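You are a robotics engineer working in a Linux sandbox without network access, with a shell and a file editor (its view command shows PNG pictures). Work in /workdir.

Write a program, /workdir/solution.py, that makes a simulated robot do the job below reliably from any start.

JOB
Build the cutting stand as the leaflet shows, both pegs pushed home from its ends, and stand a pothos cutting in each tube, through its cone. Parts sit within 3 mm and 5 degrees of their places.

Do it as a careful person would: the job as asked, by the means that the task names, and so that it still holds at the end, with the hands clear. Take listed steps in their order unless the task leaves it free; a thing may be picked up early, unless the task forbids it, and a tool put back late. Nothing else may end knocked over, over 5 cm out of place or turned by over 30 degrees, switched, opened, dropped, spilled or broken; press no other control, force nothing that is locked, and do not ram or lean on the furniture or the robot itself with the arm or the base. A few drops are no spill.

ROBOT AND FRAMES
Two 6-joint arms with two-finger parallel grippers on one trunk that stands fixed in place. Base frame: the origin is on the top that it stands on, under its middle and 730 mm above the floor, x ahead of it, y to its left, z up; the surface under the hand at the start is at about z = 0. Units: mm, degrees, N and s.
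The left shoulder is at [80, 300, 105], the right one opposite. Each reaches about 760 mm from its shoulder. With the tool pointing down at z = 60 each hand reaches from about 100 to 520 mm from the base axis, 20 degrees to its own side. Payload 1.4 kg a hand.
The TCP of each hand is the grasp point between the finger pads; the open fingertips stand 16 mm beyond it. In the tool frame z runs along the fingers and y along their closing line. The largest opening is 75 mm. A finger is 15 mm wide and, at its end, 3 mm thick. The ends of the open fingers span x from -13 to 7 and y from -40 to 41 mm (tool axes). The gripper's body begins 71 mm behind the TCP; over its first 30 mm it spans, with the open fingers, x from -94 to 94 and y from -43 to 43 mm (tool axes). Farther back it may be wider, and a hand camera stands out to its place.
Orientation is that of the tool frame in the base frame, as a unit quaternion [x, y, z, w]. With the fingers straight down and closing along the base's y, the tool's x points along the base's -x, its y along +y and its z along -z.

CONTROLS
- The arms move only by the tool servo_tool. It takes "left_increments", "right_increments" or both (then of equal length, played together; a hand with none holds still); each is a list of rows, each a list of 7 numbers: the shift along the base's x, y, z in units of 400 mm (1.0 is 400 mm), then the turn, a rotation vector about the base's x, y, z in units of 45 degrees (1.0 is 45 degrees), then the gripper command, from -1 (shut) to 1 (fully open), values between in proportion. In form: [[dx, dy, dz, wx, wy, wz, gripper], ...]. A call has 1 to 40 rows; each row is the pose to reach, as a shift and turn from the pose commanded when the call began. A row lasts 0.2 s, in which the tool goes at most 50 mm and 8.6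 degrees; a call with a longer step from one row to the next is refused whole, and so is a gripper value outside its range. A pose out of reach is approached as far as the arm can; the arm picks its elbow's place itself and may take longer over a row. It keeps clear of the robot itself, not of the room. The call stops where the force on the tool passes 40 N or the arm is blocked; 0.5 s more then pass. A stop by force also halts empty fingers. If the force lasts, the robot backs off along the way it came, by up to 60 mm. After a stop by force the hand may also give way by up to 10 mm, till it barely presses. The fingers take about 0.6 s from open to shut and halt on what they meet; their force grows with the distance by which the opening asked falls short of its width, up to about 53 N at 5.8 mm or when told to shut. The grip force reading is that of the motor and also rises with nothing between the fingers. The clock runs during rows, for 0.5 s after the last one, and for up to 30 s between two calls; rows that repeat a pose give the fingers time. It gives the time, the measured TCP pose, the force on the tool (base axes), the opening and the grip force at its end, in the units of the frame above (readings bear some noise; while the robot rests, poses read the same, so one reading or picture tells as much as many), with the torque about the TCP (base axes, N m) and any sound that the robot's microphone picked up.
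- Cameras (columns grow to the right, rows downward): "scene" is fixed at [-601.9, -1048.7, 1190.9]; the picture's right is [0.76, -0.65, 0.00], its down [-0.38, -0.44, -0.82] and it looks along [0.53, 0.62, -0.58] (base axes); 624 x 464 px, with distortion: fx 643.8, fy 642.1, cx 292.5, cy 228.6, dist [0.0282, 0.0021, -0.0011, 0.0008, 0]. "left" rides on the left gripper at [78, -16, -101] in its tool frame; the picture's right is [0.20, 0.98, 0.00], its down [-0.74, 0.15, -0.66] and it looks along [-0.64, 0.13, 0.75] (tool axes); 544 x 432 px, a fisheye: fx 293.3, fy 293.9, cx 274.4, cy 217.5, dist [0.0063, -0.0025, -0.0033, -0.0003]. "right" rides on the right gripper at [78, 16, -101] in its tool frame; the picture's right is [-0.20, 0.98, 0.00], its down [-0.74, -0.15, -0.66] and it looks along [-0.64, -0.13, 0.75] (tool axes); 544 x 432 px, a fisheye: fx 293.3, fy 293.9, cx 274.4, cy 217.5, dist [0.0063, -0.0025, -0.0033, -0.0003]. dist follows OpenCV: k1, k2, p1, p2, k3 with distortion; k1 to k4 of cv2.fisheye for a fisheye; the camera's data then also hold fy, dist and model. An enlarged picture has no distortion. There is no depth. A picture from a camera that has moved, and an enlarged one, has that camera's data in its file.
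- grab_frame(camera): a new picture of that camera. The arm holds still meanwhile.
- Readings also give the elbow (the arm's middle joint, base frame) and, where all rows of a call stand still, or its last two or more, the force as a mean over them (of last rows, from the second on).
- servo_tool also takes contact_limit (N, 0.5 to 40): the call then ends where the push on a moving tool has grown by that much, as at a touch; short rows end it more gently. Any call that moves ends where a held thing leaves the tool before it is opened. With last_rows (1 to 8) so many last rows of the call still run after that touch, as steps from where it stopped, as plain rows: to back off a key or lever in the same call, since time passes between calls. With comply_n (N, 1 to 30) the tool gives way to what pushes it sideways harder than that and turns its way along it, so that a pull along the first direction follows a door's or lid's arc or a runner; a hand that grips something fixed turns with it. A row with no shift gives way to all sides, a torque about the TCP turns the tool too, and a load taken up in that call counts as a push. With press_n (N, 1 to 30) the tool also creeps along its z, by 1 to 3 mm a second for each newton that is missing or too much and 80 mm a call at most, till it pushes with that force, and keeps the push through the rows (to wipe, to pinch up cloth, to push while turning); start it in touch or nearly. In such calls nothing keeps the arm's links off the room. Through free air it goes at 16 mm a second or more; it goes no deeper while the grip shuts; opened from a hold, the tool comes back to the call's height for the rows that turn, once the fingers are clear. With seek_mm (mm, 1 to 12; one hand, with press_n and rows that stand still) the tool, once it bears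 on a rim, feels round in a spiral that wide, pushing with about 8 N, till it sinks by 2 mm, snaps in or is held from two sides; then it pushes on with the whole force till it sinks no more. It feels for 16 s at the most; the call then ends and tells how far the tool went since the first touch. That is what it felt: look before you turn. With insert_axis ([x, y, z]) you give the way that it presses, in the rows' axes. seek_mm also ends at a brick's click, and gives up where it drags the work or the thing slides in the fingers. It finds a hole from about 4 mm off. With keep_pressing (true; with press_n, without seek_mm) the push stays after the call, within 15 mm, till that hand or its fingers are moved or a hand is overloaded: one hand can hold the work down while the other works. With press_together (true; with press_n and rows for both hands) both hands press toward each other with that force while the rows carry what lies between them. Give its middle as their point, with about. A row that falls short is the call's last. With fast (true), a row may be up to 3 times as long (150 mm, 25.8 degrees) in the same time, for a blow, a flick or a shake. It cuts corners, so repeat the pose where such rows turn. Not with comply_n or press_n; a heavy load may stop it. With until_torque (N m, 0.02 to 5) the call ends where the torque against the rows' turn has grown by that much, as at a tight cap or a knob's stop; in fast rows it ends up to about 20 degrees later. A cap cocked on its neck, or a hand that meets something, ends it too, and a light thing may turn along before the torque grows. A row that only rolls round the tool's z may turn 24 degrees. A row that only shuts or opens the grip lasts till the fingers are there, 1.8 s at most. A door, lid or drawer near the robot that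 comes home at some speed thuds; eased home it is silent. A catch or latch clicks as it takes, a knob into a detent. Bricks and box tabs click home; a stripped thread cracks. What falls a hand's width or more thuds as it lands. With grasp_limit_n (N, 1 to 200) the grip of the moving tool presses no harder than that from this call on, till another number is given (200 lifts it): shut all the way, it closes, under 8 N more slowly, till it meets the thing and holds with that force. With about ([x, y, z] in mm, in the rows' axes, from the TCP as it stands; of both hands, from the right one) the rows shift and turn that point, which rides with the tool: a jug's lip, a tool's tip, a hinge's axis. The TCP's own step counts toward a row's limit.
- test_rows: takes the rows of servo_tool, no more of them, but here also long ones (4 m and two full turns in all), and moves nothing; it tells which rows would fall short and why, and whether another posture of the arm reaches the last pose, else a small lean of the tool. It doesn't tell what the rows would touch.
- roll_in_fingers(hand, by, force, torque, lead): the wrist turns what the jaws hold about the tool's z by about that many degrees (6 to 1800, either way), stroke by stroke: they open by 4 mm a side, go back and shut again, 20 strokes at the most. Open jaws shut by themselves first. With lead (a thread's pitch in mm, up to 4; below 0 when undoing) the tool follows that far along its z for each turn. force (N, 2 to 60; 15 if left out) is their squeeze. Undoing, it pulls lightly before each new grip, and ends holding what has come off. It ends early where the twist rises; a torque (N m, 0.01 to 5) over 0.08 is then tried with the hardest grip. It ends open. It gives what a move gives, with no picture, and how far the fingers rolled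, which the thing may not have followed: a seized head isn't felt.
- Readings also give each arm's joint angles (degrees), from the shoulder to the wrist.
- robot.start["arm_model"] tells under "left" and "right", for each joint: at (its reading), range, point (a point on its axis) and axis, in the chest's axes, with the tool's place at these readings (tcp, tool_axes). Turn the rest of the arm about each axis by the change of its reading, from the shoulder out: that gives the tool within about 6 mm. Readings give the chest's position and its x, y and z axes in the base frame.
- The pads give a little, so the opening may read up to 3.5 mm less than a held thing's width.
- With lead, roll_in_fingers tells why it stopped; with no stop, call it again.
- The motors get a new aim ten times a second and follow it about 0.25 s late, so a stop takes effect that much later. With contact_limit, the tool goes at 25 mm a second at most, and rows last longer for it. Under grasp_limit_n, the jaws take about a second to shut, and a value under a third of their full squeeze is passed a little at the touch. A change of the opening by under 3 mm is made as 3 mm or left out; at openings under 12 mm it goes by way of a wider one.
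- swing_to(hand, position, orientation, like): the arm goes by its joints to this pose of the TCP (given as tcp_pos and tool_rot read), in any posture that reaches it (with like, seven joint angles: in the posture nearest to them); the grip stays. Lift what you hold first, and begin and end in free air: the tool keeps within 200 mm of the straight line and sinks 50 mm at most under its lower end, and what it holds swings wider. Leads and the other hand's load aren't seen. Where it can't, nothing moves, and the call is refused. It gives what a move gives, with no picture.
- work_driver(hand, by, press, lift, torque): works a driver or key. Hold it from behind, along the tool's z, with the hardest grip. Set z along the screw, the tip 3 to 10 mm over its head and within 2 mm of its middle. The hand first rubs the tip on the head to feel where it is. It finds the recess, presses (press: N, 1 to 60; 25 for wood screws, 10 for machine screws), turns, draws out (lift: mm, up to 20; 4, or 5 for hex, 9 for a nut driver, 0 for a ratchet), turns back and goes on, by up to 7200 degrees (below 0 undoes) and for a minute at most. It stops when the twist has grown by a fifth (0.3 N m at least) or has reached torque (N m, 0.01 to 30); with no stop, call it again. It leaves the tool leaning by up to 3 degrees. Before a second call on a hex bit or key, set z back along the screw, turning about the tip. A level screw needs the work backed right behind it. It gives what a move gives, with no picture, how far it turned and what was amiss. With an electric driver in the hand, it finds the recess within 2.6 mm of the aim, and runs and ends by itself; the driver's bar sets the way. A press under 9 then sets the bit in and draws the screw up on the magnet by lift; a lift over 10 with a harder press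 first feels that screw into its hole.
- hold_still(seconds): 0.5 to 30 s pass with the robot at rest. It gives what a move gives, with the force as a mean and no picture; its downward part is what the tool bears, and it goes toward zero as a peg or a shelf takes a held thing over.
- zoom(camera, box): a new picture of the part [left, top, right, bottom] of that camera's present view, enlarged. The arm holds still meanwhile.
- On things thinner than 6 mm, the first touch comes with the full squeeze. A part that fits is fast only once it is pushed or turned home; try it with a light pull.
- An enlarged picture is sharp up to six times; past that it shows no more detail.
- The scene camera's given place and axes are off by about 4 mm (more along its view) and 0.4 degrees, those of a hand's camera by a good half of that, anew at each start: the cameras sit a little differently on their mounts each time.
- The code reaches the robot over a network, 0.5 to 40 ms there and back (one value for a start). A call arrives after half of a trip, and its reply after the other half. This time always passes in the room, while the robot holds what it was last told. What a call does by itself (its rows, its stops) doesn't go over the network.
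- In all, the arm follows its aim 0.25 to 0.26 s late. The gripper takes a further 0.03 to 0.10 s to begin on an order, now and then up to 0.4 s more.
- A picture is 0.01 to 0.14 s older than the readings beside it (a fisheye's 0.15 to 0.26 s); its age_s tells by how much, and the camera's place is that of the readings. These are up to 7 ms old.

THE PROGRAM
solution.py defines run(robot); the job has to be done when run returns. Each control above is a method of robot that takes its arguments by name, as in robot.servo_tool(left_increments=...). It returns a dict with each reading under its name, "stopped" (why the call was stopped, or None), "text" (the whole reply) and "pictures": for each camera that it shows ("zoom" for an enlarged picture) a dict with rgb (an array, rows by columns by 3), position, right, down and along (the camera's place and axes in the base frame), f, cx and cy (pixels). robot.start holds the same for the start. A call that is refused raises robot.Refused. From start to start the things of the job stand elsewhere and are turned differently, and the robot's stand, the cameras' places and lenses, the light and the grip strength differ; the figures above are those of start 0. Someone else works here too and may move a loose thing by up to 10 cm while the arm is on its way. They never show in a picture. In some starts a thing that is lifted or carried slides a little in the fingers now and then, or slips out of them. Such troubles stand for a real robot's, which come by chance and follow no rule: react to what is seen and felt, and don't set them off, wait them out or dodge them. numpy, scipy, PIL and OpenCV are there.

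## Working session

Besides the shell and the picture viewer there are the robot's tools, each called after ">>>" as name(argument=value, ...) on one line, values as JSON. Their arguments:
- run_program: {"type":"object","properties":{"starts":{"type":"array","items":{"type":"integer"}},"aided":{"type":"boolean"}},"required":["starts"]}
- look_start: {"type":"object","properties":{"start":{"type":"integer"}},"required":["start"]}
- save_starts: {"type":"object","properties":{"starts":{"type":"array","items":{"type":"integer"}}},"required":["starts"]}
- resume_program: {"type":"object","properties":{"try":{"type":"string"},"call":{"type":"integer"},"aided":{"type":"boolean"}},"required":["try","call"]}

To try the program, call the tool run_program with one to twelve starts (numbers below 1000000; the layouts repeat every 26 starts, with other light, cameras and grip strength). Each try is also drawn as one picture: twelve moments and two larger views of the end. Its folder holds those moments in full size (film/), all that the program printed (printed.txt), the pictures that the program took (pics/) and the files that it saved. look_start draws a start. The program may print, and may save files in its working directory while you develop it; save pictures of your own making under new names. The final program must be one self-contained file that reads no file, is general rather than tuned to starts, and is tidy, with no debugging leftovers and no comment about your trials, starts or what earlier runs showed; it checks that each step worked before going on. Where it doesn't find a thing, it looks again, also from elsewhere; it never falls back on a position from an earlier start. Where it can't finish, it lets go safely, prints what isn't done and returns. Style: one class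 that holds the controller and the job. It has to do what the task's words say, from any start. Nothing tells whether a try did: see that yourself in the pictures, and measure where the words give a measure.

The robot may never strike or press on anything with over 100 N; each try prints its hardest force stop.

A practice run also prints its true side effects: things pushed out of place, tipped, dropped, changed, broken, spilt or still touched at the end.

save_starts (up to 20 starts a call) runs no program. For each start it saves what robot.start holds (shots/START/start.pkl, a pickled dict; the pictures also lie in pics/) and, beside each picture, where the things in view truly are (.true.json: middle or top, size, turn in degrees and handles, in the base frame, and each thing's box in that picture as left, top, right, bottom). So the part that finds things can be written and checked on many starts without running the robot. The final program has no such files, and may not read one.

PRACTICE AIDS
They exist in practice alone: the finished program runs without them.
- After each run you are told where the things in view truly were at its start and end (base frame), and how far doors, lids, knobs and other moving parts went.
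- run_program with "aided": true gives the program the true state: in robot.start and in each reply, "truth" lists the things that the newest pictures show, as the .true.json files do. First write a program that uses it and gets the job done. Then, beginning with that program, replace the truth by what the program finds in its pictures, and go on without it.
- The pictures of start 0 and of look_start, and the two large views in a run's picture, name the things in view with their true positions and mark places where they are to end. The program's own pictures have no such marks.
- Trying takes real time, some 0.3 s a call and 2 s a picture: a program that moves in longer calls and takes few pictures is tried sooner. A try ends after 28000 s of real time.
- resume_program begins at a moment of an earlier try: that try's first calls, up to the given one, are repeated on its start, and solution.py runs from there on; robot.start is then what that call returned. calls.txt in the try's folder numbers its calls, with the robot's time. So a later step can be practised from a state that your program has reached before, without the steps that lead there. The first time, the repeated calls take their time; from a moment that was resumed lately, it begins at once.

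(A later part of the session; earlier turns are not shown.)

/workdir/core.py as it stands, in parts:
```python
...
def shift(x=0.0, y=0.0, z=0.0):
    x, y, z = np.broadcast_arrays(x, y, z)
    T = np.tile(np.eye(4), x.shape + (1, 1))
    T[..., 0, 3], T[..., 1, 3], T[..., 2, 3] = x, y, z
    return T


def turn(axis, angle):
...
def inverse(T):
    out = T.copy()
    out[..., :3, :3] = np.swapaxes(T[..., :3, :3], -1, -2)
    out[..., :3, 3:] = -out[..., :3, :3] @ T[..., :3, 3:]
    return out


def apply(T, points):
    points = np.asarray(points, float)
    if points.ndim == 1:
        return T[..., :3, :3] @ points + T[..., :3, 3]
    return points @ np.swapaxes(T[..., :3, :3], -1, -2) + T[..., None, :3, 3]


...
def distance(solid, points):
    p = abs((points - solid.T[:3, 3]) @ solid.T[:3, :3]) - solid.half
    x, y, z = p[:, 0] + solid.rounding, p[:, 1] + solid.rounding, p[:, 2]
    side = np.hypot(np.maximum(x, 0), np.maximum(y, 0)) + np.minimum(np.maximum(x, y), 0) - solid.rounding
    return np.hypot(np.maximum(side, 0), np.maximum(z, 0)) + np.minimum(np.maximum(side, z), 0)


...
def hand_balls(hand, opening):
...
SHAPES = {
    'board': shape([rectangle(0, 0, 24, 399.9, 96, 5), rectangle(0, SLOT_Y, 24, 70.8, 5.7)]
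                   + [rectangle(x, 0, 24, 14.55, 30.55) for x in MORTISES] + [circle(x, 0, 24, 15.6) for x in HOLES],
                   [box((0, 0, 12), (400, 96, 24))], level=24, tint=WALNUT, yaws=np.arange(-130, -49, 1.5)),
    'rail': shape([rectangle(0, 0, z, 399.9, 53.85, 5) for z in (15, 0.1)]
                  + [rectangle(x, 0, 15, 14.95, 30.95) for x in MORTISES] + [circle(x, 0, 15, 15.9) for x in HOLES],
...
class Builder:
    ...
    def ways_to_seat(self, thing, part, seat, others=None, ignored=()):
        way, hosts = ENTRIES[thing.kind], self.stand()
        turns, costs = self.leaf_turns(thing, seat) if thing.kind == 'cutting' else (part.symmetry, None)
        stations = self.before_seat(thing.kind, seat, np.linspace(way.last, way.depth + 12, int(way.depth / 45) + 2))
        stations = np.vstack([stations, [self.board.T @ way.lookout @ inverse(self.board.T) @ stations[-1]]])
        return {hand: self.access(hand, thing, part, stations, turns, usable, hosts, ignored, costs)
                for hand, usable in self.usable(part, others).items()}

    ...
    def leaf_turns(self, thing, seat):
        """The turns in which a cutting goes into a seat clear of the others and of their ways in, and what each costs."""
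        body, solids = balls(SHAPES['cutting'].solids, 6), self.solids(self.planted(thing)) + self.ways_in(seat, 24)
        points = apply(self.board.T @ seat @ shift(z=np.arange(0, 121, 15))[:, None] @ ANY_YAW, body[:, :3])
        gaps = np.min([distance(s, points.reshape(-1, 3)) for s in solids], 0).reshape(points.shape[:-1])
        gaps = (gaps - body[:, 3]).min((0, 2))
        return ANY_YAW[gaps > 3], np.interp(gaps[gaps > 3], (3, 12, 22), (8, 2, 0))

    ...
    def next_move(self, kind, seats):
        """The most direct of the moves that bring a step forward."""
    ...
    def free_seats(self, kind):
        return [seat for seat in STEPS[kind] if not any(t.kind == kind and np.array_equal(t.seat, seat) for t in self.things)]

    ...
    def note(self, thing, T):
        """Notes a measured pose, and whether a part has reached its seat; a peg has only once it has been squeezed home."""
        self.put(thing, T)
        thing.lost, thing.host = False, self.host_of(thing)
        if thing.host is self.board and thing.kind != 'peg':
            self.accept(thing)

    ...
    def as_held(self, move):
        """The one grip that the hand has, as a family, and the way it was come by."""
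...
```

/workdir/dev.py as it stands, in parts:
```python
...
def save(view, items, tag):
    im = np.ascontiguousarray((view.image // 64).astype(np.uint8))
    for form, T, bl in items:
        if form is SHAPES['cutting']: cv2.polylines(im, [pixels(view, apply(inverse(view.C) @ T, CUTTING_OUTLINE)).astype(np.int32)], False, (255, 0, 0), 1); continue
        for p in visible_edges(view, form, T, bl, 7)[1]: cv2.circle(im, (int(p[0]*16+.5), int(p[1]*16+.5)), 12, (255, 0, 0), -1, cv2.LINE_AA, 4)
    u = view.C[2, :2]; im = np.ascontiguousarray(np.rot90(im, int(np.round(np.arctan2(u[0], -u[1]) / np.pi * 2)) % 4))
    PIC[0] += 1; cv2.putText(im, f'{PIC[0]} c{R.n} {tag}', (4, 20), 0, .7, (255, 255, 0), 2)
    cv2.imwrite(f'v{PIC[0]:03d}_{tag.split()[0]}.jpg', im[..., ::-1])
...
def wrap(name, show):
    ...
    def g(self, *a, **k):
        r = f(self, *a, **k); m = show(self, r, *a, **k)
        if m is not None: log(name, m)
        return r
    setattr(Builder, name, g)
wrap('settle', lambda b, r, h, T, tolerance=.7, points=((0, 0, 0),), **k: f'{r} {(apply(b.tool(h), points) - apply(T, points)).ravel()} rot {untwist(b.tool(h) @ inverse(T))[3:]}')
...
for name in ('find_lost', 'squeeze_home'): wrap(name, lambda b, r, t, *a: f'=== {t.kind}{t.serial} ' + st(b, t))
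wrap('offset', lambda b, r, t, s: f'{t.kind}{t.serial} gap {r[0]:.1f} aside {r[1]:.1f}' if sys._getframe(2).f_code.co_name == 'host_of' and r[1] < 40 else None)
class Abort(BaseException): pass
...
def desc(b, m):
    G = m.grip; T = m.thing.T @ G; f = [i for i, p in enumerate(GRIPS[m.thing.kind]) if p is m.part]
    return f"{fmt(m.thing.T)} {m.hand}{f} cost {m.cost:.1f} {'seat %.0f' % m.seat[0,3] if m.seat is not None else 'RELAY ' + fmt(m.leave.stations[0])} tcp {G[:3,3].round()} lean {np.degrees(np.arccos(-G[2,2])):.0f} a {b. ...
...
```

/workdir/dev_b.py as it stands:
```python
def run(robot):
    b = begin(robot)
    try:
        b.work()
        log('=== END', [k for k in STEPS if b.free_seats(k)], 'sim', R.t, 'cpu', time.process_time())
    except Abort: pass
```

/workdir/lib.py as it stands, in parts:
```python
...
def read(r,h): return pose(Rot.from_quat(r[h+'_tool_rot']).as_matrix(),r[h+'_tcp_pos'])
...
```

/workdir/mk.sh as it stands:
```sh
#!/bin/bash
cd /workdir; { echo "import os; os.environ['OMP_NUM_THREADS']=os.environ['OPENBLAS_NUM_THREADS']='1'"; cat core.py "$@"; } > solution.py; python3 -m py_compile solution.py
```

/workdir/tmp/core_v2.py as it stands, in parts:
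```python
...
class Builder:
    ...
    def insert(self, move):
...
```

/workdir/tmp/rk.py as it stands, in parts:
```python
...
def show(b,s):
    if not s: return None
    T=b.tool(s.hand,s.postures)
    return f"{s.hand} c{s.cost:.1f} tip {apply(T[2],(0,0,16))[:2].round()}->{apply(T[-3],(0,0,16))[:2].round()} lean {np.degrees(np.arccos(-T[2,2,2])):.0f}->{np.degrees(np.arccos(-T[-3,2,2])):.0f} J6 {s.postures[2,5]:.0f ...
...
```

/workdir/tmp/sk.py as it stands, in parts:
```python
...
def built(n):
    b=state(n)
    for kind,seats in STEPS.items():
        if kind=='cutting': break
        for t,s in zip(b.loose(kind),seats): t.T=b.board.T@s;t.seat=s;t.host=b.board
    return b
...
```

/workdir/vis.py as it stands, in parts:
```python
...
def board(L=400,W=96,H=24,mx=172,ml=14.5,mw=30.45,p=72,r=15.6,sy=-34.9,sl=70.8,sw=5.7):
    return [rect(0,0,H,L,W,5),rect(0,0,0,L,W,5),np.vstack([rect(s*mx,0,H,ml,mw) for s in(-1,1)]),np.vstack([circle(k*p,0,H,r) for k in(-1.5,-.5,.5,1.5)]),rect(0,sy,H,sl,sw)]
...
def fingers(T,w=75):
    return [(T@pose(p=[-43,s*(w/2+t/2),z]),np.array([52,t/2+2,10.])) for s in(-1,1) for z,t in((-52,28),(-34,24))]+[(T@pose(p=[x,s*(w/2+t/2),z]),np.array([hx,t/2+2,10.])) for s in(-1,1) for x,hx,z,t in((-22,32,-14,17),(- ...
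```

```bash
cd /workdir/tmp; cat > ta.py <<'EOF'
from sk import *
for n in (1,4,11):
    b=built(n)
    for k in range(4):
        m=b.next_move('cutting',b.free_seats('cutting'))
        if not m or m.seat is None: print(desc(b,m)); break
        arm=b.arms[m.hand]; t=m.thing; out=[]
        for roll_,pitch in ((0,0),(25,0),(-25,0),(50,0),(-50,0),(90,0),(0,25),(0,-25)):
            p=apply(inverse(m.grip),(0,0,m.grip[2,3]))
            arm.held,arm.move,arm.grip=t,m,shift(*p)@turn('y',pitch)@shift(*-p)@inverse(m.grip)@turn('z',roll_)
            part,takes=b.as_held(m)
            f=hand_balls(m.hand,part.opening);pts=apply(part.grips[0],f[:,:3]);g=(np.min([distance(s,pts) for s in SHAPES['cutting'].solids],0)-f[:,3]).min()
            c=min(b.ways_to_seat(t,part,s,takes)[m.hand].cost[0] for s in b.free_seats('cutting'))
            out.append(f'{roll_}/{pitch}: g{g:.0f} c{c:.0f}')
        print(n,k,desc(b,m),len(b.leaf_turns(t,m.seat)[0]),' | '.join(out))
        arm.held=None; T=b.board.T@m.seat@m.turn@shift(z=92)@turn('x',-5)@shift(z=-92); b.note(t,T)
EOF
timeout 250 python3 ta.py
```

```text
1 0 cut21(696,396) l0 c11 L90 19 0/0: g1 c2 | 25/0: g3 c2 | -25/0: g3 c2 | 50/0: g3 c1 | -50/0: g2 c2 | 90/0: g2 c1 | 0/25: g8 cinf | 0/-25: g-17 cinf
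1 1 cut23(539,541) l0 c9 L90 18 0/0: g9 c2 | 25/0: g9 c2 | -25/0: g9 c2 | 50/0: g5 c2 | -50/0: g9 c1 | 90/0: g1 cinf | 0/25: g8 cinf | 0/-25: g2 c1
1 2 cut22(295,585) l0 c5 L75 16 0/0: g8 c1 | 25/0: g1 c1 | -25/0: g8 c1 | 50/0: g-2 cinf | -50/0: g8 c1 | 90/0: g-16 cinf | 0/25: g8 c4 | 0/-25: g-1 cinf
1 3 cut20(447,604) l0 c7 L60 24 0/0: g8 c1 | 25/0: g2 c1 | -25/0: g8 c2 | 50/0: g-3 cinf | -50/0: g8 c2 | 90/0: g-8 cinf | 0/25: g8 c2 | 0/-25: g-2 cinf
4 0 cut20(249,168) l0 c5 L90 14 0/0: g8 c1 | 25/0: g5 c1 | -25/0: g8 c1 | 50/0: g1 c1 | -50/0: g8 c1 | 90/0: g1 cinf | 0/25: g8 cinf | 0/-25: g-4 cinf
4 1 cut21(486,63) r1 c10 L60 24 0/0: g-1 cinf | 25/0: g-2 cinf | -25/0: g3 c1 | 50/0: g-12 cinf | -50/0: g4 c1 | 90/0: g-16 cinf | 0/25: g4 c1 | 0/-25: g-4 cinf
4 2 cut22(238,346) l0 c4 L90 19 0/0: g8 c1 | 25/0: g5 c1 | -25/0: g8 c1 | 50/0: g3 c1 | -50/0: g8 c2 | 90/0: g1 cinf | 0/25: g8 cinf | 0/-25: g-2 cinf
4 3 cut23(712,344) l0 c6 L60 24 0/0: g8 c4 | 25/0: g8 cinf | -25/0: g8 c3 | 50/0: g8 c3 | -50/0: g8 cinf | 90/0: g8 c3 | 0/25: g2 cinf | 0/-25: g8 cinf
11 0 cut18(679,178) l0 c11 L90 19 0/0: g2 c2 | 25/0: g2 c2 | -25/0: g3 c2 | 50/0: g2 c2 | -50/0: g6 c2 | 90/0: g3 c1 | 0/25: g8 cinf | 0/-25: g-17 cinf
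11 1 cut19(456,243) l0 c4 L90 12 0/0: g8 c1 | 25/0: g8 c1 | -25/0: g8 c2 | 50/0: g8 c2 | -50/0: g8 c2 | 90/0: g2 c2 | 0/25: g8 cinf | 0/-25: g3 c1
11 2 cut17(678,352) l0 c6 L60 19 0/0: g8 c3 | 25/0: g8 c3 | -25/0: g8 c3 | 50/0: g8 c3 | -50/0: g8 c3 | 90/0: g8 c3 | 0/25: g-5 cinf | 0/-25: g8 cinf
11 3 cut16(641,588) l0 c5 L60 24 0/0: g8 c7 | 25/0: g8 c4 | -25/0: g8 c3 | 50/0: g8 c3 | -50/0: g8 c4 | 90/0: g8 c7 | 0/25: g-5 cinf | 0/-25: g8 cinf
```

```bash
cd /workdir; python3 - <<'EOF'
import sys
sys.path.insert(0,'/workdir/tmp'); from ed import Ed; e=Ed()
e.rep('''    return Record(grips=grips, cost=cost, width=width, opening=opening, force=force,
''','''    return Record(grips=grips, cost=cost, width=width, opening=opening, force=force, margin=1,
''')
e.rep('''- fingers[:, 3]).min(1) > 1
''','''- fingers[:, 3]).min(1) > part.margin
''')
e.rep("""'cost': np.zeros(1), 'symmetry': np.eye(4)[None]})""","""'cost': np.zeros(1), 'symmetry': np.eye(4)[None], 'margin': -4})""")
e.save()
EOF
cd tmp; timeout 250 python3 ta.py | cut -c1-200 | head -5; cd ..; ./mk.sh dev.py dev_b.py; cp core.py tmp/core_v10.py; rm -f state/2[01]*; df -h . | tail -1
```

```text
1 0 cut21(696,396) l0 c11 L90 19 0/0: g1 c2 | 25/0: g3 c2 | -25/0: g3 c2 | 50/0: g3 c1 | -50/0: g2 c2 | 90/0: g2 c1 | 0/25: g8 cinf | 0/-25: g-17 cinf
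1 1 cut23(539,541) l0 c9 L90 18 0/0: g9 c2 | 25/0: g9 c2 | -25/0: g9 c2 | 50/0: g5 c2 | -50/0: g9 c1 | 90/0: g1 c2 | 0/25: g8 cinf | 0/-25: g2 c1
1 2 cut22(295,585) l0 c5 L75 16 0/0: g8 c1 | 25/0: g1 c1 | -25/0: g8 c1 | 50/0: g-2 c1 | -50/0: g8 c1 | 90/0: g-16 cinf | 0/25: g8 c3 | 0/-25: g-1 c1
1 3 cut20(447,604) l0 c7 L60 24 0/0: g8 c1 | 25/0: g2 c1 | -25/0: g8 c2 | 50/0: g-3 c1 | -50/0: g8 c2 | 90/0: g-8 cinf | 0/25: g8 c2 | 0/-25: g-2 c2
4 0 cut20(249,168) l0 c5 L90 14 0/0: g8 c1 | 25/0: g5 c1 | -25/0: g8 c1 | 50/0: g1 c1 | -50/0: g8 c1 | 90/0: g1 c1 | 0/25: g8 cinf | 0/-25: g-4 c1
/dev/vda        252G   24G   58G  30% /
```

>>> run_program(starts=[234,235,236,237,238,239,240,241,242,243,244,245])

```text
start 234: the program ran to its end; ended at 559 s after 267 calls; force stops 0; side effects: none; picture: runs/037_start234/film.png
truly, at the start (base frame, mm): walnut base board middle [387.0, 103.0, 12.0], turned -91.0 degrees; walnut rail middle [271.0, 47.0, 8.0], turned -86.0 degrees; walnut upright middle [466.0, -173.0, 64.0], turned -93.0 degrees; locking peg middle [325.0, 622.0, 9.0], turned -31.0 degrees; walnut upright middle [463.0, -233.0, 64.0], turned -93.0 degrees; locking peg middle [163.0, -138.0, 9.0], turned -9.0 degrees; brass name plate middle [458.0, -308.0, 28.0], turned -93.0 degrees; glass tube middle [525.0, 515.0, 53.0], turned -152.0 degrees; ceramic cone middle [418.0, -428.0, 15.0], turned 131.0 degrees; pothos cutting middle [373.0, 608.0, 15.0], turned 110.0 degrees; glass tube middle [378.0, 390.0, 53.0], turned 134.0 degrees; ceramic cone middle [146.0, 23.0, 15.0], turned 122.0 degrees; pothos cutting middle [525.0, 642.0, 15.0], turned -130.0 degrees; glass tube middle [185.0, 305.0, 53.0], turned -123.0 degrees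; ceramic cone middle [294.0, -330.0, 15.0], turned -31.0 degrees; pothos cutting middle [176.0, 461.0, 15.0], turned 21.0 degrees
truly, at the end (base frame, mm): walnut base board middle [387.0, 103.0, 12.0], turned -91.0 degrees; walnut rail middle [271.0, 47.0, 8.0], turned -86.0 degrees; walnut upright middle [466.0, -173.0, 64.0], turned -93.0 degrees; locking peg middle [325.0, 622.0, 9.0], turned -31.0 degrees; walnut upright middle [385.0, -69.0, 66.0], turned -91.0 degrees; locking peg middle [163.0, -138.0, 9.0], turned -9.0 degrees; brass name plate middle [458.0, -308.0, 28.0], turned -93.0 degrees; glass tube middle [525.0, 515.0, 53.0], turned -152.0 degrees; ceramic cone middle [418.0, -428.0, 15.0], turned 131.0 degrees; pothos cutting middle [373.0, 608.0, 15.0], turned 110.0 degrees; glass tube middle [378.0, 390.0, 53.0], turned 134.0 degrees; ceramic cone middle [146.0, 23.0, 15.0], turned 122.0 degrees; pothos cutting middle [525.0, 642.0, 15.0], turned -130.0 degrees; glass tube middle [185.0, 305.0, 53.0], turned -123.0 degrees; ceramic cone middle [294.0, -330.0, 15.0], turned -31.0 degrees; pothos cutting middle [176.0, 461.0, 15.0], turned 21.0 degrees
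crash AttributeError: 'types.SimpleNamespace' object has no attribute 'serial'

start 235: the program ran to its end; ended at 565 s after 260 calls; force stops 0; side effects: none; picture: runs/037_start235/film.png
truly, at the start (base frame, mm): walnut base board middle [443.0, 133.0, 12.0], turned -88.0 degrees; walnut rail middle [307.0, 146.0, 8.0], turned -96.0 degrees; walnut upright middle [627.0, -122.0, 64.0], turned -101.0 degrees; locking peg middle [223.0, 290.0, 9.0], turned -94.0 degrees; walnut upright middle [616.0, -181.0, 64.0], turned -101.0 degrees; locking peg middle [318.0, -121.0, 9.0], turned 163.0 degrees; brass name plate middle [602.0, -255.0, 28.0], turned -101.0 degrees; glass tube middle [522.0, 672.0, 53.0], turned 54.0 degrees; ceramic cone middle [351.0, -270.0, 15.0], turned -12.0 degrees; pothos cutting middle [351.0, 471.0, 15.0], turned -46.0 degrees; glass tube middle [176.0, 306.0, 53.0], turned 12.0 degrees; ceramic cone middle [468.0, -126.0, 15.0], turned -50.0 degrees; pothos cutting middle [692.0, 506.0, 15.0], turned 123.0 degrees; glass tube middle [318.0, 662.0, 53.0], turned 180.0 degrees; ceramic cone middle [408.0, -349.0, 15.0], turned 67.0 degrees; pothos cutting middle [445.0, 484.0, 15.0], turned -75.0 degrees
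truly, at the end (base frame, mm): walnut base board middle [442.0, 133.0, 12.0], turned -88.0 degrees; walnut rail middle [307.0, 146.0, 8.0], turned -96.0 degrees; walnut upright middle [627.0, -122.0, 64.0], turned -101.0 degrees; locking peg middle [223.0, 290.0, 9.0], turned -94.0 degrees; walnut upright middle [448.0, -39.0, 66.0], turned -88.0 degrees; locking peg middle [318.0, -121.0, 9.0], turned 163.0 degrees; brass name plate middle [602.0, -254.0, 28.0], turned -101.0 degrees; glass tube middle [522.0, 672.0, 53.0], turned 54.0 degrees; ceramic cone middle [351.0, -270.0, 15.0], turned -12.0 degrees; pothos cutting middle [351.0, 471.0, 15.0], turned -46.0 degrees; glass tube middle [176.0, 306.0, 53.0], turned 12.0 degrees; ceramic cone middle [468.0, -126.0, 15.0], turned -50.0 degrees; pothos cutting middle [692.0, 506.0, 15.0], turned 123.0 degrees; glass tube middle [318.0, 662.0, 53.0], turned 180.0 degrees; ceramic cone middle [408.0, -349.0, 15.0], turned 67.0 degrees; pothos cutting middle [445.0, 484.0, 15.0], turned -75.0 degrees
crash AttributeError: 'types.SimpleNamespace' object has no attribute 'serial'

start 236: the program ran to its end; ended at 403 s after 204 calls; force stops 0; side effects: none; picture: runs/037_start236/film.png
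truly, at the start (base frame, mm): walnut base board middle [382.0, -69.0, 12.0], turned -90.0 degrees; walnut rail middle [265.0, -60.0, 8.0], turned -88.0 degrees; walnut upright middle [511.0, -326.0, 64.0], turned -90.0 degrees; locking peg middle [422.0, 408.0, 9.0], turned -97.0 degrees; walnut upright middle [511.0, -386.0, 64.0], turned -90.0 degrees; locking peg middle [224.0, -429.0, 9.0], turned -36.0 degrees; brass name plate middle [512.0, -461.0, 28.0], turned -90.0 degrees; glass tube middle [459.0, 534.0, 53.0], turned 52.0 degrees; ceramic cone middle [495.0, -248.0, 15.0], turned -63.0 degrees; pothos cutting middle [600.0, 338.0, 27.0], turned 24.0 degrees; glass tube middle [490.0, -25.0, 53.0], turned -75.0 degrees; ceramic cone middle [434.0, -450.0, 15.0], turned -68.0 degrees; pothos cutting middle [624.0, 342.0, 20.0], turned -49.0 degrees; glass tube middle [208.0, 177.0, 53.0], turned -63.0 degrees; ceramic cone middle [433.0, -348.0, 15.0], turned -131.0 degrees; pothos cutting middle [240.0, 328.0, 15.0], turned 142.0 degrees
truly, at the end (base frame, mm): walnut base board middle [381.0, -69.0, 12.0], turned -90.0 degrees; walnut rail middle [265.0, -60.0, 8.0], turned -88.0 degrees; walnut upright middle [511.0, -326.0, 64.0], turned -90.0 degrees; locking peg middle [422.0, 408.0, 9.0], turned -97.0 degrees; walnut upright middle [381.0, -241.0, 66.0], turned -90.0 degrees; locking peg middle [224.0, -429.0, 9.0], turned -36.0 degrees; brass name plate middle [512.0, -461.0, 28.0], turned -90.0 degrees; glass tube middle [459.0, 534.0, 53.0], turned 52.0 degrees; ceramic cone middle [495.0, -248.0, 15.0], turned -63.0 degrees; pothos cutting middle [600.0, 338.0, 27.0], turned 24.0 degrees; glass tube middle [490.0, -25.0, 53.0], turned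 -75.0 degrees; ceramic cone middle [434.0, -450.0, 15.0], turned -68.0 degrees; pothos cutting middle [624.0, 342.0, 20.0], turned -49.0 degrees; glass tube middle [208.0, 177.0, 53.0], turned -63.0 degrees; ceramic cone middle [433.0, -348.0, 15.0], turned -131.0 degrees; pothos cutting middle [240.0, 328.0, 15.0], turned 142.0 degrees
crash AttributeError: 'types.SimpleNamespace' object has no attribute 'serial'

start 237: the program ran to its end; ended at 474 s after 231 calls; force stops 0; side effects: none; picture: runs/037_start237/film.png
truly, at the start (base frame, mm): walnut base board middle [425.0, -265.0, 12.0], turned -89.0 degrees; walnut rail middle [209.0, -411.0, 8.0], turned -100.0 degrees; walnut upright middle [489.0, -562.0, 64.0], turned -88.0 degrees; locking peg middle [259.0, 26.0, 9.0], turned -10.0 degrees; walnut upright middle [491.0, -622.0, 64.0], turned -88.0 degrees; locking peg middle [416.0, -638.0, 9.0], turned 59.0 degrees; brass name plate middle [494.0, -697.0, 28.0], turned -88.0 degrees; glass tube middle [124.0, -47.0, 53.0], turned 30.0 degrees; ceramic cone middle [352.0, -555.0, 15.0], turned -50.0 degrees; pothos cutting middle [192.0, 123.0, 20.0], turned 88.0 degrees; glass tube middle [420.0, 243.0, 53.0], turned 63.0 degrees; ceramic cone middle [676.0, -554.0, 15.0], turned 21.0 degrees; pothos cutting middle [417.0, 91.0, 15.0], turned 131.0 degrees; glass tube middle [187.0, -125.0, 53.0], turned 84.0 degrees; ceramic cone middle [329.0, -758.0, 15.0], turned -130.0 degrees; pothos cutting middle [284.0, -65.0, 20.0], turned 162.0 degrees
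truly, at the end (base frame, mm): walnut base board middle [424.0, -265.0, 12.0], turned -89.0 degrees; walnut rail middle [209.0, -411.0, 8.0], turned -100.0 degrees; walnut upright middle [489.0, -562.0, 64.0], turned -88.0 degrees; locking peg middle [259.0, 26.0, 9.0], turned -10.0 degrees; walnut upright middle [426.0, -438.0, 66.0], turned -89.0 degrees; locking peg middle [416.0, -638.0, 9.0], turned 59.0 degrees; brass name plate middle [494.0, -697.0, 28.0], turned -88.0 degrees; glass tube middle [124.0, -47.0, 53.0], turned 30.0 degrees; ceramic cone middle [352.0, -555.0, 15.0], turned -50.0 degrees; pothos cutting middle [192.0, 123.0, 20.0], turned 88.0 degrees; glass tube middle [420.0, 243.0, 53.0], turned 63.0 degrees; ceramic cone middle [676.0, -554.0, 15.0], turned 21.0 degrees; pothos cutting middle [417.0, 91.0, 15.0], turned 131.0 degrees; glass tube middle [187.0, -125.0, 53.0], turned 84.0 degrees; ceramic cone middle [329.0, -758.0, 15.0], turned -130.0 degrees; pothos cutting middle [284.0, -65.0, 20.0], turned 162.0 degrees
crash AttributeError: 'types.SimpleNamespace' object has no attribute 'serial'

start 238: the program ran to its end; ended at 710 s after 316 calls; force stops 0; side effects: none; picture: runs/037_start238/film.png
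truly, at the start (base frame, mm): walnut base board middle [413.0, -100.0, 12.0], turned -90.0 degrees; walnut rail middle [276.0, -134.0, 8.0], turned -90.0 degrees; walnut upright middle [546.0, -413.0, 64.0], turned -96.0 degrees; locking peg middle [184.0, 200.0, 9.0], turned -121.0 degrees; walnut upright middle [540.0, -472.0, 64.0], turned -96.0 degrees; locking peg middle [288.0, -529.0, 9.0], turned 47.0 degrees; brass name plate middle [532.0, -547.0, 28.0], turned -96.0 degrees; glass tube middle [541.0, 416.0, 53.0], turned -80.0 degrees; ceramic cone middle [357.0, -377.0, 15.0], turned 45.0 degrees; pothos cutting middle [354.0, 290.0, 15.0], turned -5.0 degrees; glass tube middle [360.0, 377.0, 53.0], turned -76.0 degrees; ceramic cone middle [439.0, -555.0, 15.0], turned 67.0 degrees; pothos cutting middle [403.0, 133.0, 2.0], turned 57.0 degrees; glass tube middle [191.0, 116.0, 53.0], turned 179.0 degrees; ceramic cone middle [199.0, -384.0, 15.0], turned 179.0 degrees; pothos cutting middle [211.0, 275.0, 15.0], turned 142.0 degrees
truly, at the end (base frame, mm): walnut base board middle [412.0, -100.0, 12.0], turned -90.0 degrees; walnut rail middle [276.0, -134.0, 8.0], turned -90.0 degrees; walnut upright middle [546.0, -412.0, 64.0], turned -96.0 degrees; walnut upright middle [412.0, -272.0, 66.0], turned -90.0 degrees; brass name plate middle [532.0, -547.0, 28.0], turned -96.0 degrees; glass tube middle [541.0, 416.0, 53.0], turned -80.0 degrees; ceramic cone middle [357.0, -377.0, 15.0], turned 45.0 degrees; pothos cutting middle [354.0, 290.0, 15.0], turned -5.0 degrees; glass tube middle [360.0, 377.0, 53.0], turned -76.0 degrees; ceramic cone middle [439.0, -555.0, 15.0], turned 67.0 degrees; pothos cutting middle [141.0, -20.0, 2.0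], turned 42.0 degrees; glass tube middle [191.0, 116.0, 53.0], turned 179.0 degrees; ceramic cone middle [199.0, -384.0, 15.0], turned 179.0 degrees; pothos cutting middle [211.0, 275.0, 15.0], turned 141.0 degrees; glass tube middle [662.0, 140.0, 53.0], turned 156.0 degrees; ceramic cone middle [407.0, -474.0, 15.0], turned -82.0 degrees
crash AttributeError: 'types.SimpleNamespace' object has no attribute 'serial'

start 239: the program ran to its end; ended at 541 s after 259 calls; force stops 0; side effects: none; picture: runs/037_start239/film.png
truly, at the start (base frame, mm): walnut base board middle [394.0, -36.0, 12.0], turned -94.0 degrees; walnut rail middle [270.0, -42.0, 8.0], turned -87.0 degrees; walnut upright middle [478.0, -323.0, 64.0], turned -71.0 degrees; locking peg middle [225.0, 236.0, 9.0], turned 130.0 degrees; walnut upright middle [498.0, -380.0, 64.0], turned -71.0 degrees; locking peg middle [330.0, -302.0, 9.0], turned 175.0 degrees; brass name plate middle [522.0, -451.0, 28.0], turned -71.0 degrees; glass tube middle [693.0, 324.0, 53.0], turned -177.0 degrees; ceramic cone middle [217.0, -438.0, 15.0], turned -119.0 degrees; pothos cutting middle [576.0, 475.0, 15.0], turned 155.0 degrees; glass tube middle [151.0, 242.0, 53.0], turned -134.0 degrees; ceramic cone middle [246.0, -343.0, 15.0], turned 24.0 degrees; pothos cutting middle [430.0, 446.0, 15.0], turned -168.0 degrees; glass tube middle [585.0, 277.0, 53.0], turned -103.0 degrees; ceramic cone middle [380.0, -501.0, 15.0], turned 178.0 degrees; pothos cutting middle [394.0, 181.0, 14.0], turned 10.0 degrees
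truly, at the end (base frame, mm): walnut base board middle [394.0, -36.0, 12.0], turned -94.0 degrees; walnut rail middle [270.0, -42.0, 8.0], turned -87.0 degrees; walnut upright middle [478.0, -323.0, 64.0], turned -71.0 degrees; locking peg middle [225.0, 236.0, 9.0], turned 130.0 degrees; walnut upright middle [382.0, -208.0, 66.0], turned -94.0 degrees; locking peg middle [330.0, -302.0, 9.0], turned 175.0 degrees; brass name plate middle [522.0, -451.0, 28.0], turned -71.0 degrees; glass tube middle [693.0, 324.0, 53.0], turned -177.0 degrees; ceramic cone middle [217.0, -438.0, 15.0], turned -119.0 degrees; pothos cutting middle [576.0, 475.0, 15.0], turned 155.0 degrees; glass tube middle [151.0, 242.0, 53.0], turned -134.0 degrees; ceramic cone middle [246.0, -343.0, 15.0], turned 24.0 degrees; pothos cutting middle [430.0, 446.0, 15.0], turned -168.0 degrees; glass tube middle [585.0, 277.0, 53.0], turned -103.0 degrees; ceramic cone middle [380.0, -501.0, 15.0], turned 178.0 degrees; pothos cutting middle [153.0, -124.0, 2.0], turned 8.0 degrees
crash AttributeError: 'types.SimpleNamespace' object has no attribute 'serial'

start 240: the program ran to its end; ended at 538 s after 253 calls; force stops 0; side effects: none; picture: runs/037_start240/film.png
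truly, at the start (base frame, mm): walnut base board middle [413.0, 250.0, 12.0], turned -90.0 degrees; walnut rail middle [308.0, 319.0, 8.0], turned 85.0 degrees; walnut upright middle [506.0, -11.0, 64.0], turned -83.0 degrees; locking peg middle [495.0, 259.0, 9.0], turned -61.0 degrees; walnut upright middle [513.0, -70.0, 64.0], turned -83.0 degrees; locking peg middle [406.0, -270.0, 9.0], turned 65.0 degrees; brass name plate middle [523.0, -145.0, 28.0], turned -83.0 degrees; glass tube middle [500.0, 773.0, 53.0], turned -94.0 degrees; ceramic cone middle [165.0, 84.0, 15.0], turned 140.0 degrees; pothos cutting middle [155.0, 688.0, 15.0], turned -65.0 degrees; glass tube middle [702.0, 634.0, 53.0], turned 170.0 degrees; ceramic cone middle [305.0, -227.0, 15.0], turned -180.0 degrees; pothos cutting middle [145.0, 566.0, 15.0], turned -33.0 degrees; glass tube middle [617.0, 573.0, 53.0], turned -15.0 degrees; ceramic cone middle [686.0, -31.0, 15.0], turned 115.0 degrees; pothos cutting middle [316.0, 663.0, 15.0], turned -56.0 degrees
truly, at the end (base frame, mm): walnut base board middle [413.0, 250.0, 12.0], turned -90.0 degrees; walnut rail middle [308.0, 319.0, 8.0], turned 85.0 degrees; walnut upright middle [506.0, -11.0, 64.0], turned -83.0 degrees; locking peg middle [495.0, 259.0, 9.0], turned -61.0 degrees; walnut upright middle [413.0, 78.0, 66.0], turned -90.0 degrees; locking peg middle [406.0, -270.0, 9.0], turned 65.0 degrees; brass name plate middle [523.0, -145.0, 28.0], turned -83.0 degrees; glass tube middle [500.0, 773.0, 53.0], turned -94.0 degrees; ceramic cone middle [165.0, 84.0, 15.0], turned 140.0 degrees; pothos cutting middle [155.0, 688.0, 15.0], turned -65.0 degrees; glass tube middle [702.0, 634.0, 53.0], turned 170.0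 degrees; ceramic cone middle [305.0, -227.0, 15.0], turned -180.0 degrees; pothos cutting middle [145.0, 566.0, 15.0], turned -33.0 degrees; glass tube middle [617.0, 573.0, 53.0], turned -15.0 degrees; ceramic cone middle [686.0, -31.0, 15.0], turned 115.0 degrees; pothos cutting middle [316.0, 663.0, 15.0], turned -56.0 degrees
crash AttributeError: 'types.SimpleNamespace' object has no attribute 'serial'

start 241: the program ran to its end; ended at 524 s after 259 calls; force stops 0; side effects: none; picture: runs/037_start241/film.png
truly, at the start (base frame, mm): walnut base board middle [413.0, 50.0, 12.0], turned -90.0 degrees; walnut rail middle [293.0, 110.0, 8.0], turned -91.0 degrees; walnut upright middle [526.0, -246.0, 64.0], turned -87.0 degrees; locking peg middle [168.0, 183.0, 9.0], turned -5.0 degrees; walnut upright middle [529.0, -306.0, 64.0], turned -87.0 degrees; locking peg middle [242.0, -165.0, 9.0], turned 87.0 degrees; brass name plate middle [532.0, -381.0, 28.0], turned -87.0 degrees; glass tube middle [325.0, 469.0, 53.0], turned 165.0 degrees; ceramic cone middle [311.0, -198.0, 15.0], turned -165.0 degrees; pothos cutting middle [297.0, 398.0, 2.0], turned 89.0 degrees; glass tube middle [585.0, 301.0, 53.0], turned -21.0 degrees; ceramic cone middle [180.0, -245.0, 15.0], turned -66.0 degrees; pothos cutting middle [411.0, 350.0, 14.0], turned -15.0 degrees; glass tube middle [208.0, 531.0, 53.0], turned 17.0 degrees; ceramic cone middle [708.0, -297.0, 15.0], turned -175.0 degrees; pothos cutting middle [529.0, 590.0, 15.0], turned 69.0 degrees
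truly, at the end (base frame, mm): walnut base board middle [412.0, 50.0, 12.0], turned -90.0 degrees; walnut rail middle [293.0, 110.0, 8.0], turned -91.0 degrees; walnut upright middle [526.0, -246.0, 64.0], turned -87.0 degrees; locking peg middle [168.0, 183.0, 9.0], turned -5.0 degrees; walnut upright middle [412.0, -122.0, 66.0], turned -90.0 degrees; locking peg middle [242.0, -165.0, 9.0], turned 87.0 degrees; brass name plate middle [532.0, -381.0, 28.0], turned -87.0 degrees; glass tube middle [325.0, 469.0, 53.0], turned 165.0 degrees; ceramic cone middle [311.0, -198.0, 15.0], turned -165.0 degrees; pothos cutting middle [297.0, 398.0, 2.0], turned 89.0 degrees; glass tube middle [585.0, 301.0, 53.0], turned -21.0 degrees; ceramic cone middle [180.0, -245.0, 15.0], turned -66.0 degrees; pothos cutting middle [255.0, 524.0, 2.0], turned -55.0 degrees; glass tube middle [208.0, 531.0, 53.0], turned 17.0 degrees; ceramic cone middle [708.0, -297.0, 15.0], turned -175.0 degrees; pothos cutting middle [529.0, 590.0, 15.0], turned 69.0 degrees
crash AttributeError: 'types.SimpleNamespace' object has no attribute 'serial'

start 242: the program ran to its end; ended at 590 s after 274 calls; force stops 0; side effects: none; picture: runs/037_start242/film.png
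truly, at the start (base frame, mm): walnut base board middle [363.0, 0.0, 12.0], turned -90.0 degrees; walnut rail middle [161.0, 19.0, 8.0], turned -104.0 degrees; walnut upright middle [459.0, -259.0, 64.0], turned -93.0 degrees; locking peg middle [275.0, 10.0, 9.0], turned -118.0 degrees; walnut upright middle [456.0, -319.0, 64.0], turned -93.0 degrees; locking peg middle [235.0, -274.0, 9.0], turned 57.0 degrees; brass name plate middle [453.0, -394.0, 28.0], turned -93.0 degrees; glass tube middle [317.0, 465.0, 53.0], turned 9.0 degrees; ceramic cone middle [567.0, -370.0, 15.0], turned 83.0 degrees; pothos cutting middle [207.0, 555.0, 15.0], turned -56.0 degrees; glass tube middle [278.0, 112.0, 53.0], turned 36.0 degrees; ceramic cone middle [366.0, -408.0, 15.0], turned -26.0 degrees; pothos cutting middle [231.0, 352.0, 2.0], turned 46.0 degrees; glass tube middle [381.0, 382.0, 53.0], turned 147.0 degrees; ceramic cone middle [205.0, -372.0, 15.0], turned 177.0 degrees; pothos cutting middle [343.0, 242.0, 14.0], turned 20.0 degrees
truly, at the end (base frame, mm): walnut base board middle [363.0, 0.0, 12.0], turned -90.0 degrees; walnut rail middle [161.0, 19.0, 8.0], turned -104.0 degrees; walnut upright middle [459.0, -259.0, 64.0], turned -93.0 degrees; locking peg middle [275.0, 10.0, 9.0], turned -118.0 degrees; walnut upright middle [362.0, -172.0, 66.0], turned -90.0 degrees; locking peg middle [235.0, -274.0, 9.0], turned 57.0 degrees; brass name plate middle [453.0, -394.0, 28.0], turned -93.0 degrees; glass tube middle [317.0, 465.0, 53.0], turned 9.0 degrees; ceramic cone middle [567.0, -370.0, 15.0], turned 83.0 degrees; pothos cutting middle [207.0, 555.0, 15.0], turned -56.0 degrees; glass tube middle [278.0, 112.0, 53.0], turned 36.0 degrees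; ceramic cone middle [366.0, -408.0, 15.0], turned -26.0 degrees; pothos cutting middle [231.0, 352.0, 2.0], turned 46.0 degrees; glass tube middle [381.0, 382.0, 53.0], turned 147.0 degrees; pothos cutting middle [174.0, 204.0, 2.0], turned 147.0 degrees; glass tube middle [626.0, 318.0, 53.0], turned -152.0 degrees
crash AttributeError: 'types.SimpleNamespace' object has no attribute 'serial'

start 243: the program ran to its end; ended at 466 s after 219 calls; force stops 0; side effects: none; picture: runs/037_start243/film.png
truly, at the start (base frame, mm): walnut base board middle [408.0, -60.0, 12.0], turned -97.0 degrees; walnut rail middle [288.0, -50.0, 8.0], turned -90.0 degrees; walnut upright middle [515.0, -362.0, 64.0], turned -87.0 degrees; locking peg middle [499.0, 471.0, 9.0], turned 76.0 degrees; walnut upright middle [518.0, -422.0, 64.0], turned -87.0 degrees; locking peg middle [452.0, -335.0, 9.0], turned -79.0 degrees; brass name plate middle [521.0, -497.0, 28.0], turned -87.0 degrees; glass tube middle [412.0, 221.0, 53.0], turned -107.0 degrees; ceramic cone middle [181.0, -79.0, 15.0], turned -18.0 degrees; pothos cutting middle [637.0, 229.0, 4.0], turned 169.0 degrees; glass tube middle [346.0, 220.0, 53.0], turned -169.0 degrees; ceramic cone middle [414.0, -537.0, 15.0], turned -18.0 degrees; pothos cutting middle [625.0, 362.0, 15.0], turned 99.0 degrees; glass tube middle [428.0, 341.0, 53.0], turned 176.0 degrees; ceramic cone middle [155.0, -224.0, 15.0], turned 55.0 degrees; pothos cutting middle [324.0, 290.0, 15.0], turned 139.0 degrees
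truly, at the end (base frame, mm): walnut base board middle [407.0, -60.0, 12.0], turned -97.0 degrees; walnut rail middle [288.0, -50.0, 8.0], turned -90.0 degrees; walnut upright middle [515.0, -362.0, 64.0], turned -87.0 degrees; locking peg middle [499.0, 471.0, 9.0], turned 76.0 degrees; walnut upright middle [387.0, -231.0, 66.0], turned -97.0 degrees; locking peg middle [452.0, -335.0, 9.0], turned -79.0 degrees; brass name plate middle [521.0, -497.0, 28.0], turned -87.0 degrees; glass tube middle [412.0, 221.0, 53.0], turned -107.0 degrees; ceramic cone middle [181.0, -79.0, 15.0], turned -18.0 degrees; pothos cutting middle [637.0, 229.0, 4.0], turned 169.0 degrees; glass tube middle [346.0, 220.0, 53.0], turned -169.0 degrees; ceramic cone middle [414.0, -537.0, 15.0], turned -18.0 degrees; pothos cutting middle [625.0, 362.0, 15.0], turned 99.0 degrees; glass tube middle [428.0, 341.0, 53.0], turned 176.0 degrees; ceramic cone middle [155.0, -224.0, 15.0], turned 55.0 degrees; pothos cutting middle [324.0, 290.0, 15.0], turned 139.0 degrees
crash AttributeError: 'types.SimpleNamespace' object has no attribute 'serial'

start 244: the program ran to its end; ended at 441 s after 218 calls; force stops 0; side effects: none; picture: runs/037_start244/film.png
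truly, at the start (base frame, mm): walnut base board middle [454.0, -156.0, 12.0], turned -94.0 degrees; walnut rail middle [310.0, -126.0, 8.0], turned -101.0 degrees; walnut upright middle [551.0, -428.0, 64.0], turned -58.0 degrees; locking peg middle [518.0, 385.0, 9.0], turned -126.0 degrees; walnut upright middle [583.0, -479.0, 64.0], turned -58.0 degrees; locking peg middle [467.0, -563.0, 9.0], turned 44.0 degrees; brass name plate middle [624.0, -542.0, 28.0], turned -58.0 degrees; glass tube middle [432.0, 86.0, 53.0], turned 79.0 degrees; ceramic cone middle [382.0, -493.0, 15.0], turned 58.0 degrees; pothos cutting middle [650.0, 245.0, 15.0], turned -37.0 degrees; glass tube middle [417.0, 298.0, 53.0], turned -115.0 degrees; ceramic cone middle [136.0, -171.0, 15.0], turned -66.0 degrees; pothos cutting middle [634.0, 317.0, 15.0], turned 151.0 degrees; glass tube middle [277.0, 397.0, 53.0], turned 67.0 degrees; ceramic cone middle [220.0, -492.0, 15.0], turned 91.0 degrees; pothos cutting middle [221.0, 176.0, 15.0], turned 60.0 degrees
truly, at the end (base frame, mm): walnut base board middle [453.0, -156.0, 12.0], turned -94.0 degrees; walnut rail middle [310.0, -126.0, 8.0], turned -101.0 degrees; walnut upright middle [551.0, -428.0, 64.0], turned -58.0 degrees; locking peg middle [518.0, 385.0, 9.0], turned -126.0 degrees; walnut upright middle [441.0, -328.0, 66.0], turned -94.0 degrees; locking peg middle [467.0, -563.0, 9.0], turned 44.0 degrees; brass name plate middle [623.0, -542.0, 28.0], turned -58.0 degrees; glass tube middle [432.0, 86.0, 53.0], turned 79.0 degrees; ceramic cone middle [382.0, -493.0, 15.0], turned 58.0 degrees; pothos cutting middle [650.0, 245.0, 15.0], turned -37.0 degrees; glass tube middle [417.0, 298.0, 53.0],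 turned -115.0 degrees; ceramic cone middle [136.0, -171.0, 15.0], turned -66.0 degrees; pothos cutting middle [634.0, 317.0, 15.0], turned 151.0 degrees; glass tube middle [277.0, 397.0, 53.0], turned 67.0 degrees; ceramic cone middle [220.0, -492.0, 15.0], turned 91.0 degrees; pothos cutting middle [221.0, 176.0, 15.0], turned 60.0 degrees
crash AttributeError: 'types.SimpleNamespace' object has no attribute 'serial'

start 245: the program ran to its end; ended at 465 s after 226 calls; force stops 0; side effects: none; picture: runs/037_start245/film.png
truly, at the start (base frame, mm): walnut base board middle [389.0, -33.0, 12.0], turned -90.0 degrees; walnut rail middle [255.0, -2.0, 8.0], turned -96.0 degrees; walnut upright middle [502.0, -293.0, 64.0], turned -85.0 degrees; locking peg middle [310.0, 448.0, 9.0], turned -24.0 degrees; walnut upright middle [507.0, -353.0, 64.0], turned -85.0 degrees; locking peg middle [293.0, -336.0, 9.0], turned 77.0 degrees; brass name plate middle [513.0, -428.0, 28.0], turned -85.0 degrees; glass tube middle [200.0, 325.0, 53.0], turned -125.0 degrees; ceramic cone middle [397.0, -528.0, 15.0], turned -141.0 degrees; pothos cutting middle [599.0, 449.0, 15.0], turned 161.0 degrees; glass tube middle [361.0, 288.0, 53.0], turned -16.0 degrees; ceramic cone middle [684.0, -463.0, 15.0], turned 171.0 degrees; pothos cutting middle [629.0, 295.0, 15.0], turned 145.0 degrees; glass tube middle [223.0, 270.0, 53.0], turned 71.0 degrees; ceramic cone middle [86.0, -124.0, 15.0], turned 139.0 degrees; pothos cutting middle [531.0, 564.0, 15.0], turned -137.0 degrees
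truly, at the end (base frame, mm): walnut base board middle [388.0, -33.0, 12.0], turned -91.0 degrees; walnut rail middle [255.0, -2.0, 8.0], turned -96.0 degrees; walnut upright middle [502.0, -293.0, 64.0], turned -85.0 degrees; locking peg middle [310.0, 448.0, 9.0], turned -24.0 degrees; walnut upright middle [386.0, -205.0, 66.0], turned -90.0 degrees; locking peg middle [293.0, -336.0, 9.0], turned 77.0 degrees; brass name plate middle [513.0, -428.0, 28.0], turned -85.0 degrees; glass tube middle [200.0, 325.0, 53.0], turned -125.0 degrees; ceramic cone middle [397.0, -528.0, 15.0], turned -141.0 degrees; pothos cutting middle [599.0, 449.0, 15.0], turned 161.0 degrees; glass tube middle [361.0, 288.0, 53.0], turned -16.0 degrees; ceramic cone middle [684.0, -463.0, 15.0], turned 171.0 degrees; pothos cutting middle [629.0, 295.0, 15.0], turned 145.0 degrees; glass tube middle [223.0, 270.0, 53.0], turned 71.0 degrees; ceramic cone middle [86.0, -124.0, 15.0], turned 139.0 degrees; pothos cutting middle [531.0, 564.0, 15.0], turned -137.0 degrees
crash AttributeError: 'types.SimpleNamespace' object has no attribute 'serial'
```

```bash
cd /workdir; tail -12 runs/037_start234/log.txt | cut -c1-160; python3 - <<'EOF'
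s=open('dev.py').read()
s=s.replace('''        r = f(self, *a, **k); m = show(self, r, *a, **k)
''','''        r = f(self, *a, **k)
        try: m = show(self, r, *a, **k)
        except Exception as x: m = f'(no log: {x})'
''')
s=s.replace("f'{t.kind}{t.serial} gap {r[0]:.1f} aside {r[1]:.1f}' if sys._getframe(2).f_code.co_name == 'host_of' and r[1] < 40 else None","f'{t.kind}{t.serial} gap {r[0]:.1f} aside {r[1]:.1f}' if hasattr(t, 'serial') and sys._getframe(2).f_code.co_name == 'host_of' and r[1] < 40 else None")
open('dev.py','w').write(s)
EOF
./mk.sh dev.py dev_b.py; rm -f state/23[4-9]_* state/24[0-5]_*; grep -n "t.serial\|thing.serial" dev.py | cut -c1-140
```

```text
                                   ~~~~~~~~~~~~^^^^^^^^^^^^^^^^^^^^^^^^^^^^^^^^^^^^
  File "solution.py", line 1894, in host_of
    way, (gap, aside) = ENTRIES[thing.kind], self.offset(thing, self.nearest_seat(thing))
                                             ~~~~~~~~~~~^^^^^^^^^^^^^^^^^^^^^^^^^^^^^^^^^
  File "solution.py", line 2505, in g
    r = f(self, *a, **k); m = show(self, r, *a, **k)
                              ~~~~^^^^^^^^^^^^^^^^^^
  File "solution.py", line 2517, in <lambda>
    wrap('offset', lambda b, r, t, s: f'{t.kind}{t.serial} gap {r[0]:.1f} aside {r[1]:.1f}' if sys._getframe(2).f_code.co_name == 'host_of' and r[1] < 40 else N
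                                                 ^^^^^^^^
AttributeError: 'types.SimpleNamespace' object has no attribute 'serial'

66:for name in ('set_down', 'mount'): wrap(name, lambda b, r, m: f'=== {m.thing.kind}{m.thing.serial} ' + st(b, m.thing))
68:for name in ('find_lost', 'squeeze_home'): wrap(name, lambda b, r, t, *a: f'=== {t.kind}{t.serial} ' + st(b, t))
69:wrap('offset', lambda b, r, t, s: f'{t.kind}{t.serial} gap {r[0]:.1f} aside {r[1]:.1f}' if hasattr(t, 'serial') and sys._getframe(2).f_co
84:def take(self, m): log(f'=== take {m.thing.kind}{m.thing.serial} ' + desc(self, m)); return _take(self, m)
123:    for t in b.things: log(t.serial, t.kind, fmt(t.T))
128:    PIC[0] += 1; keep('search', views, thing.serial, region); log('search', f'k{PIC[0]:03d}', len(views), region); return _search(b, thi
138:def rake(b, s): log(f'=== rake {s.thing.kind}{s.thing.serial} {s.hand} cost {s.cost:.1f} {fmt(s.thing.T)} -> {fmt(s.T)}'); return _rake(
```

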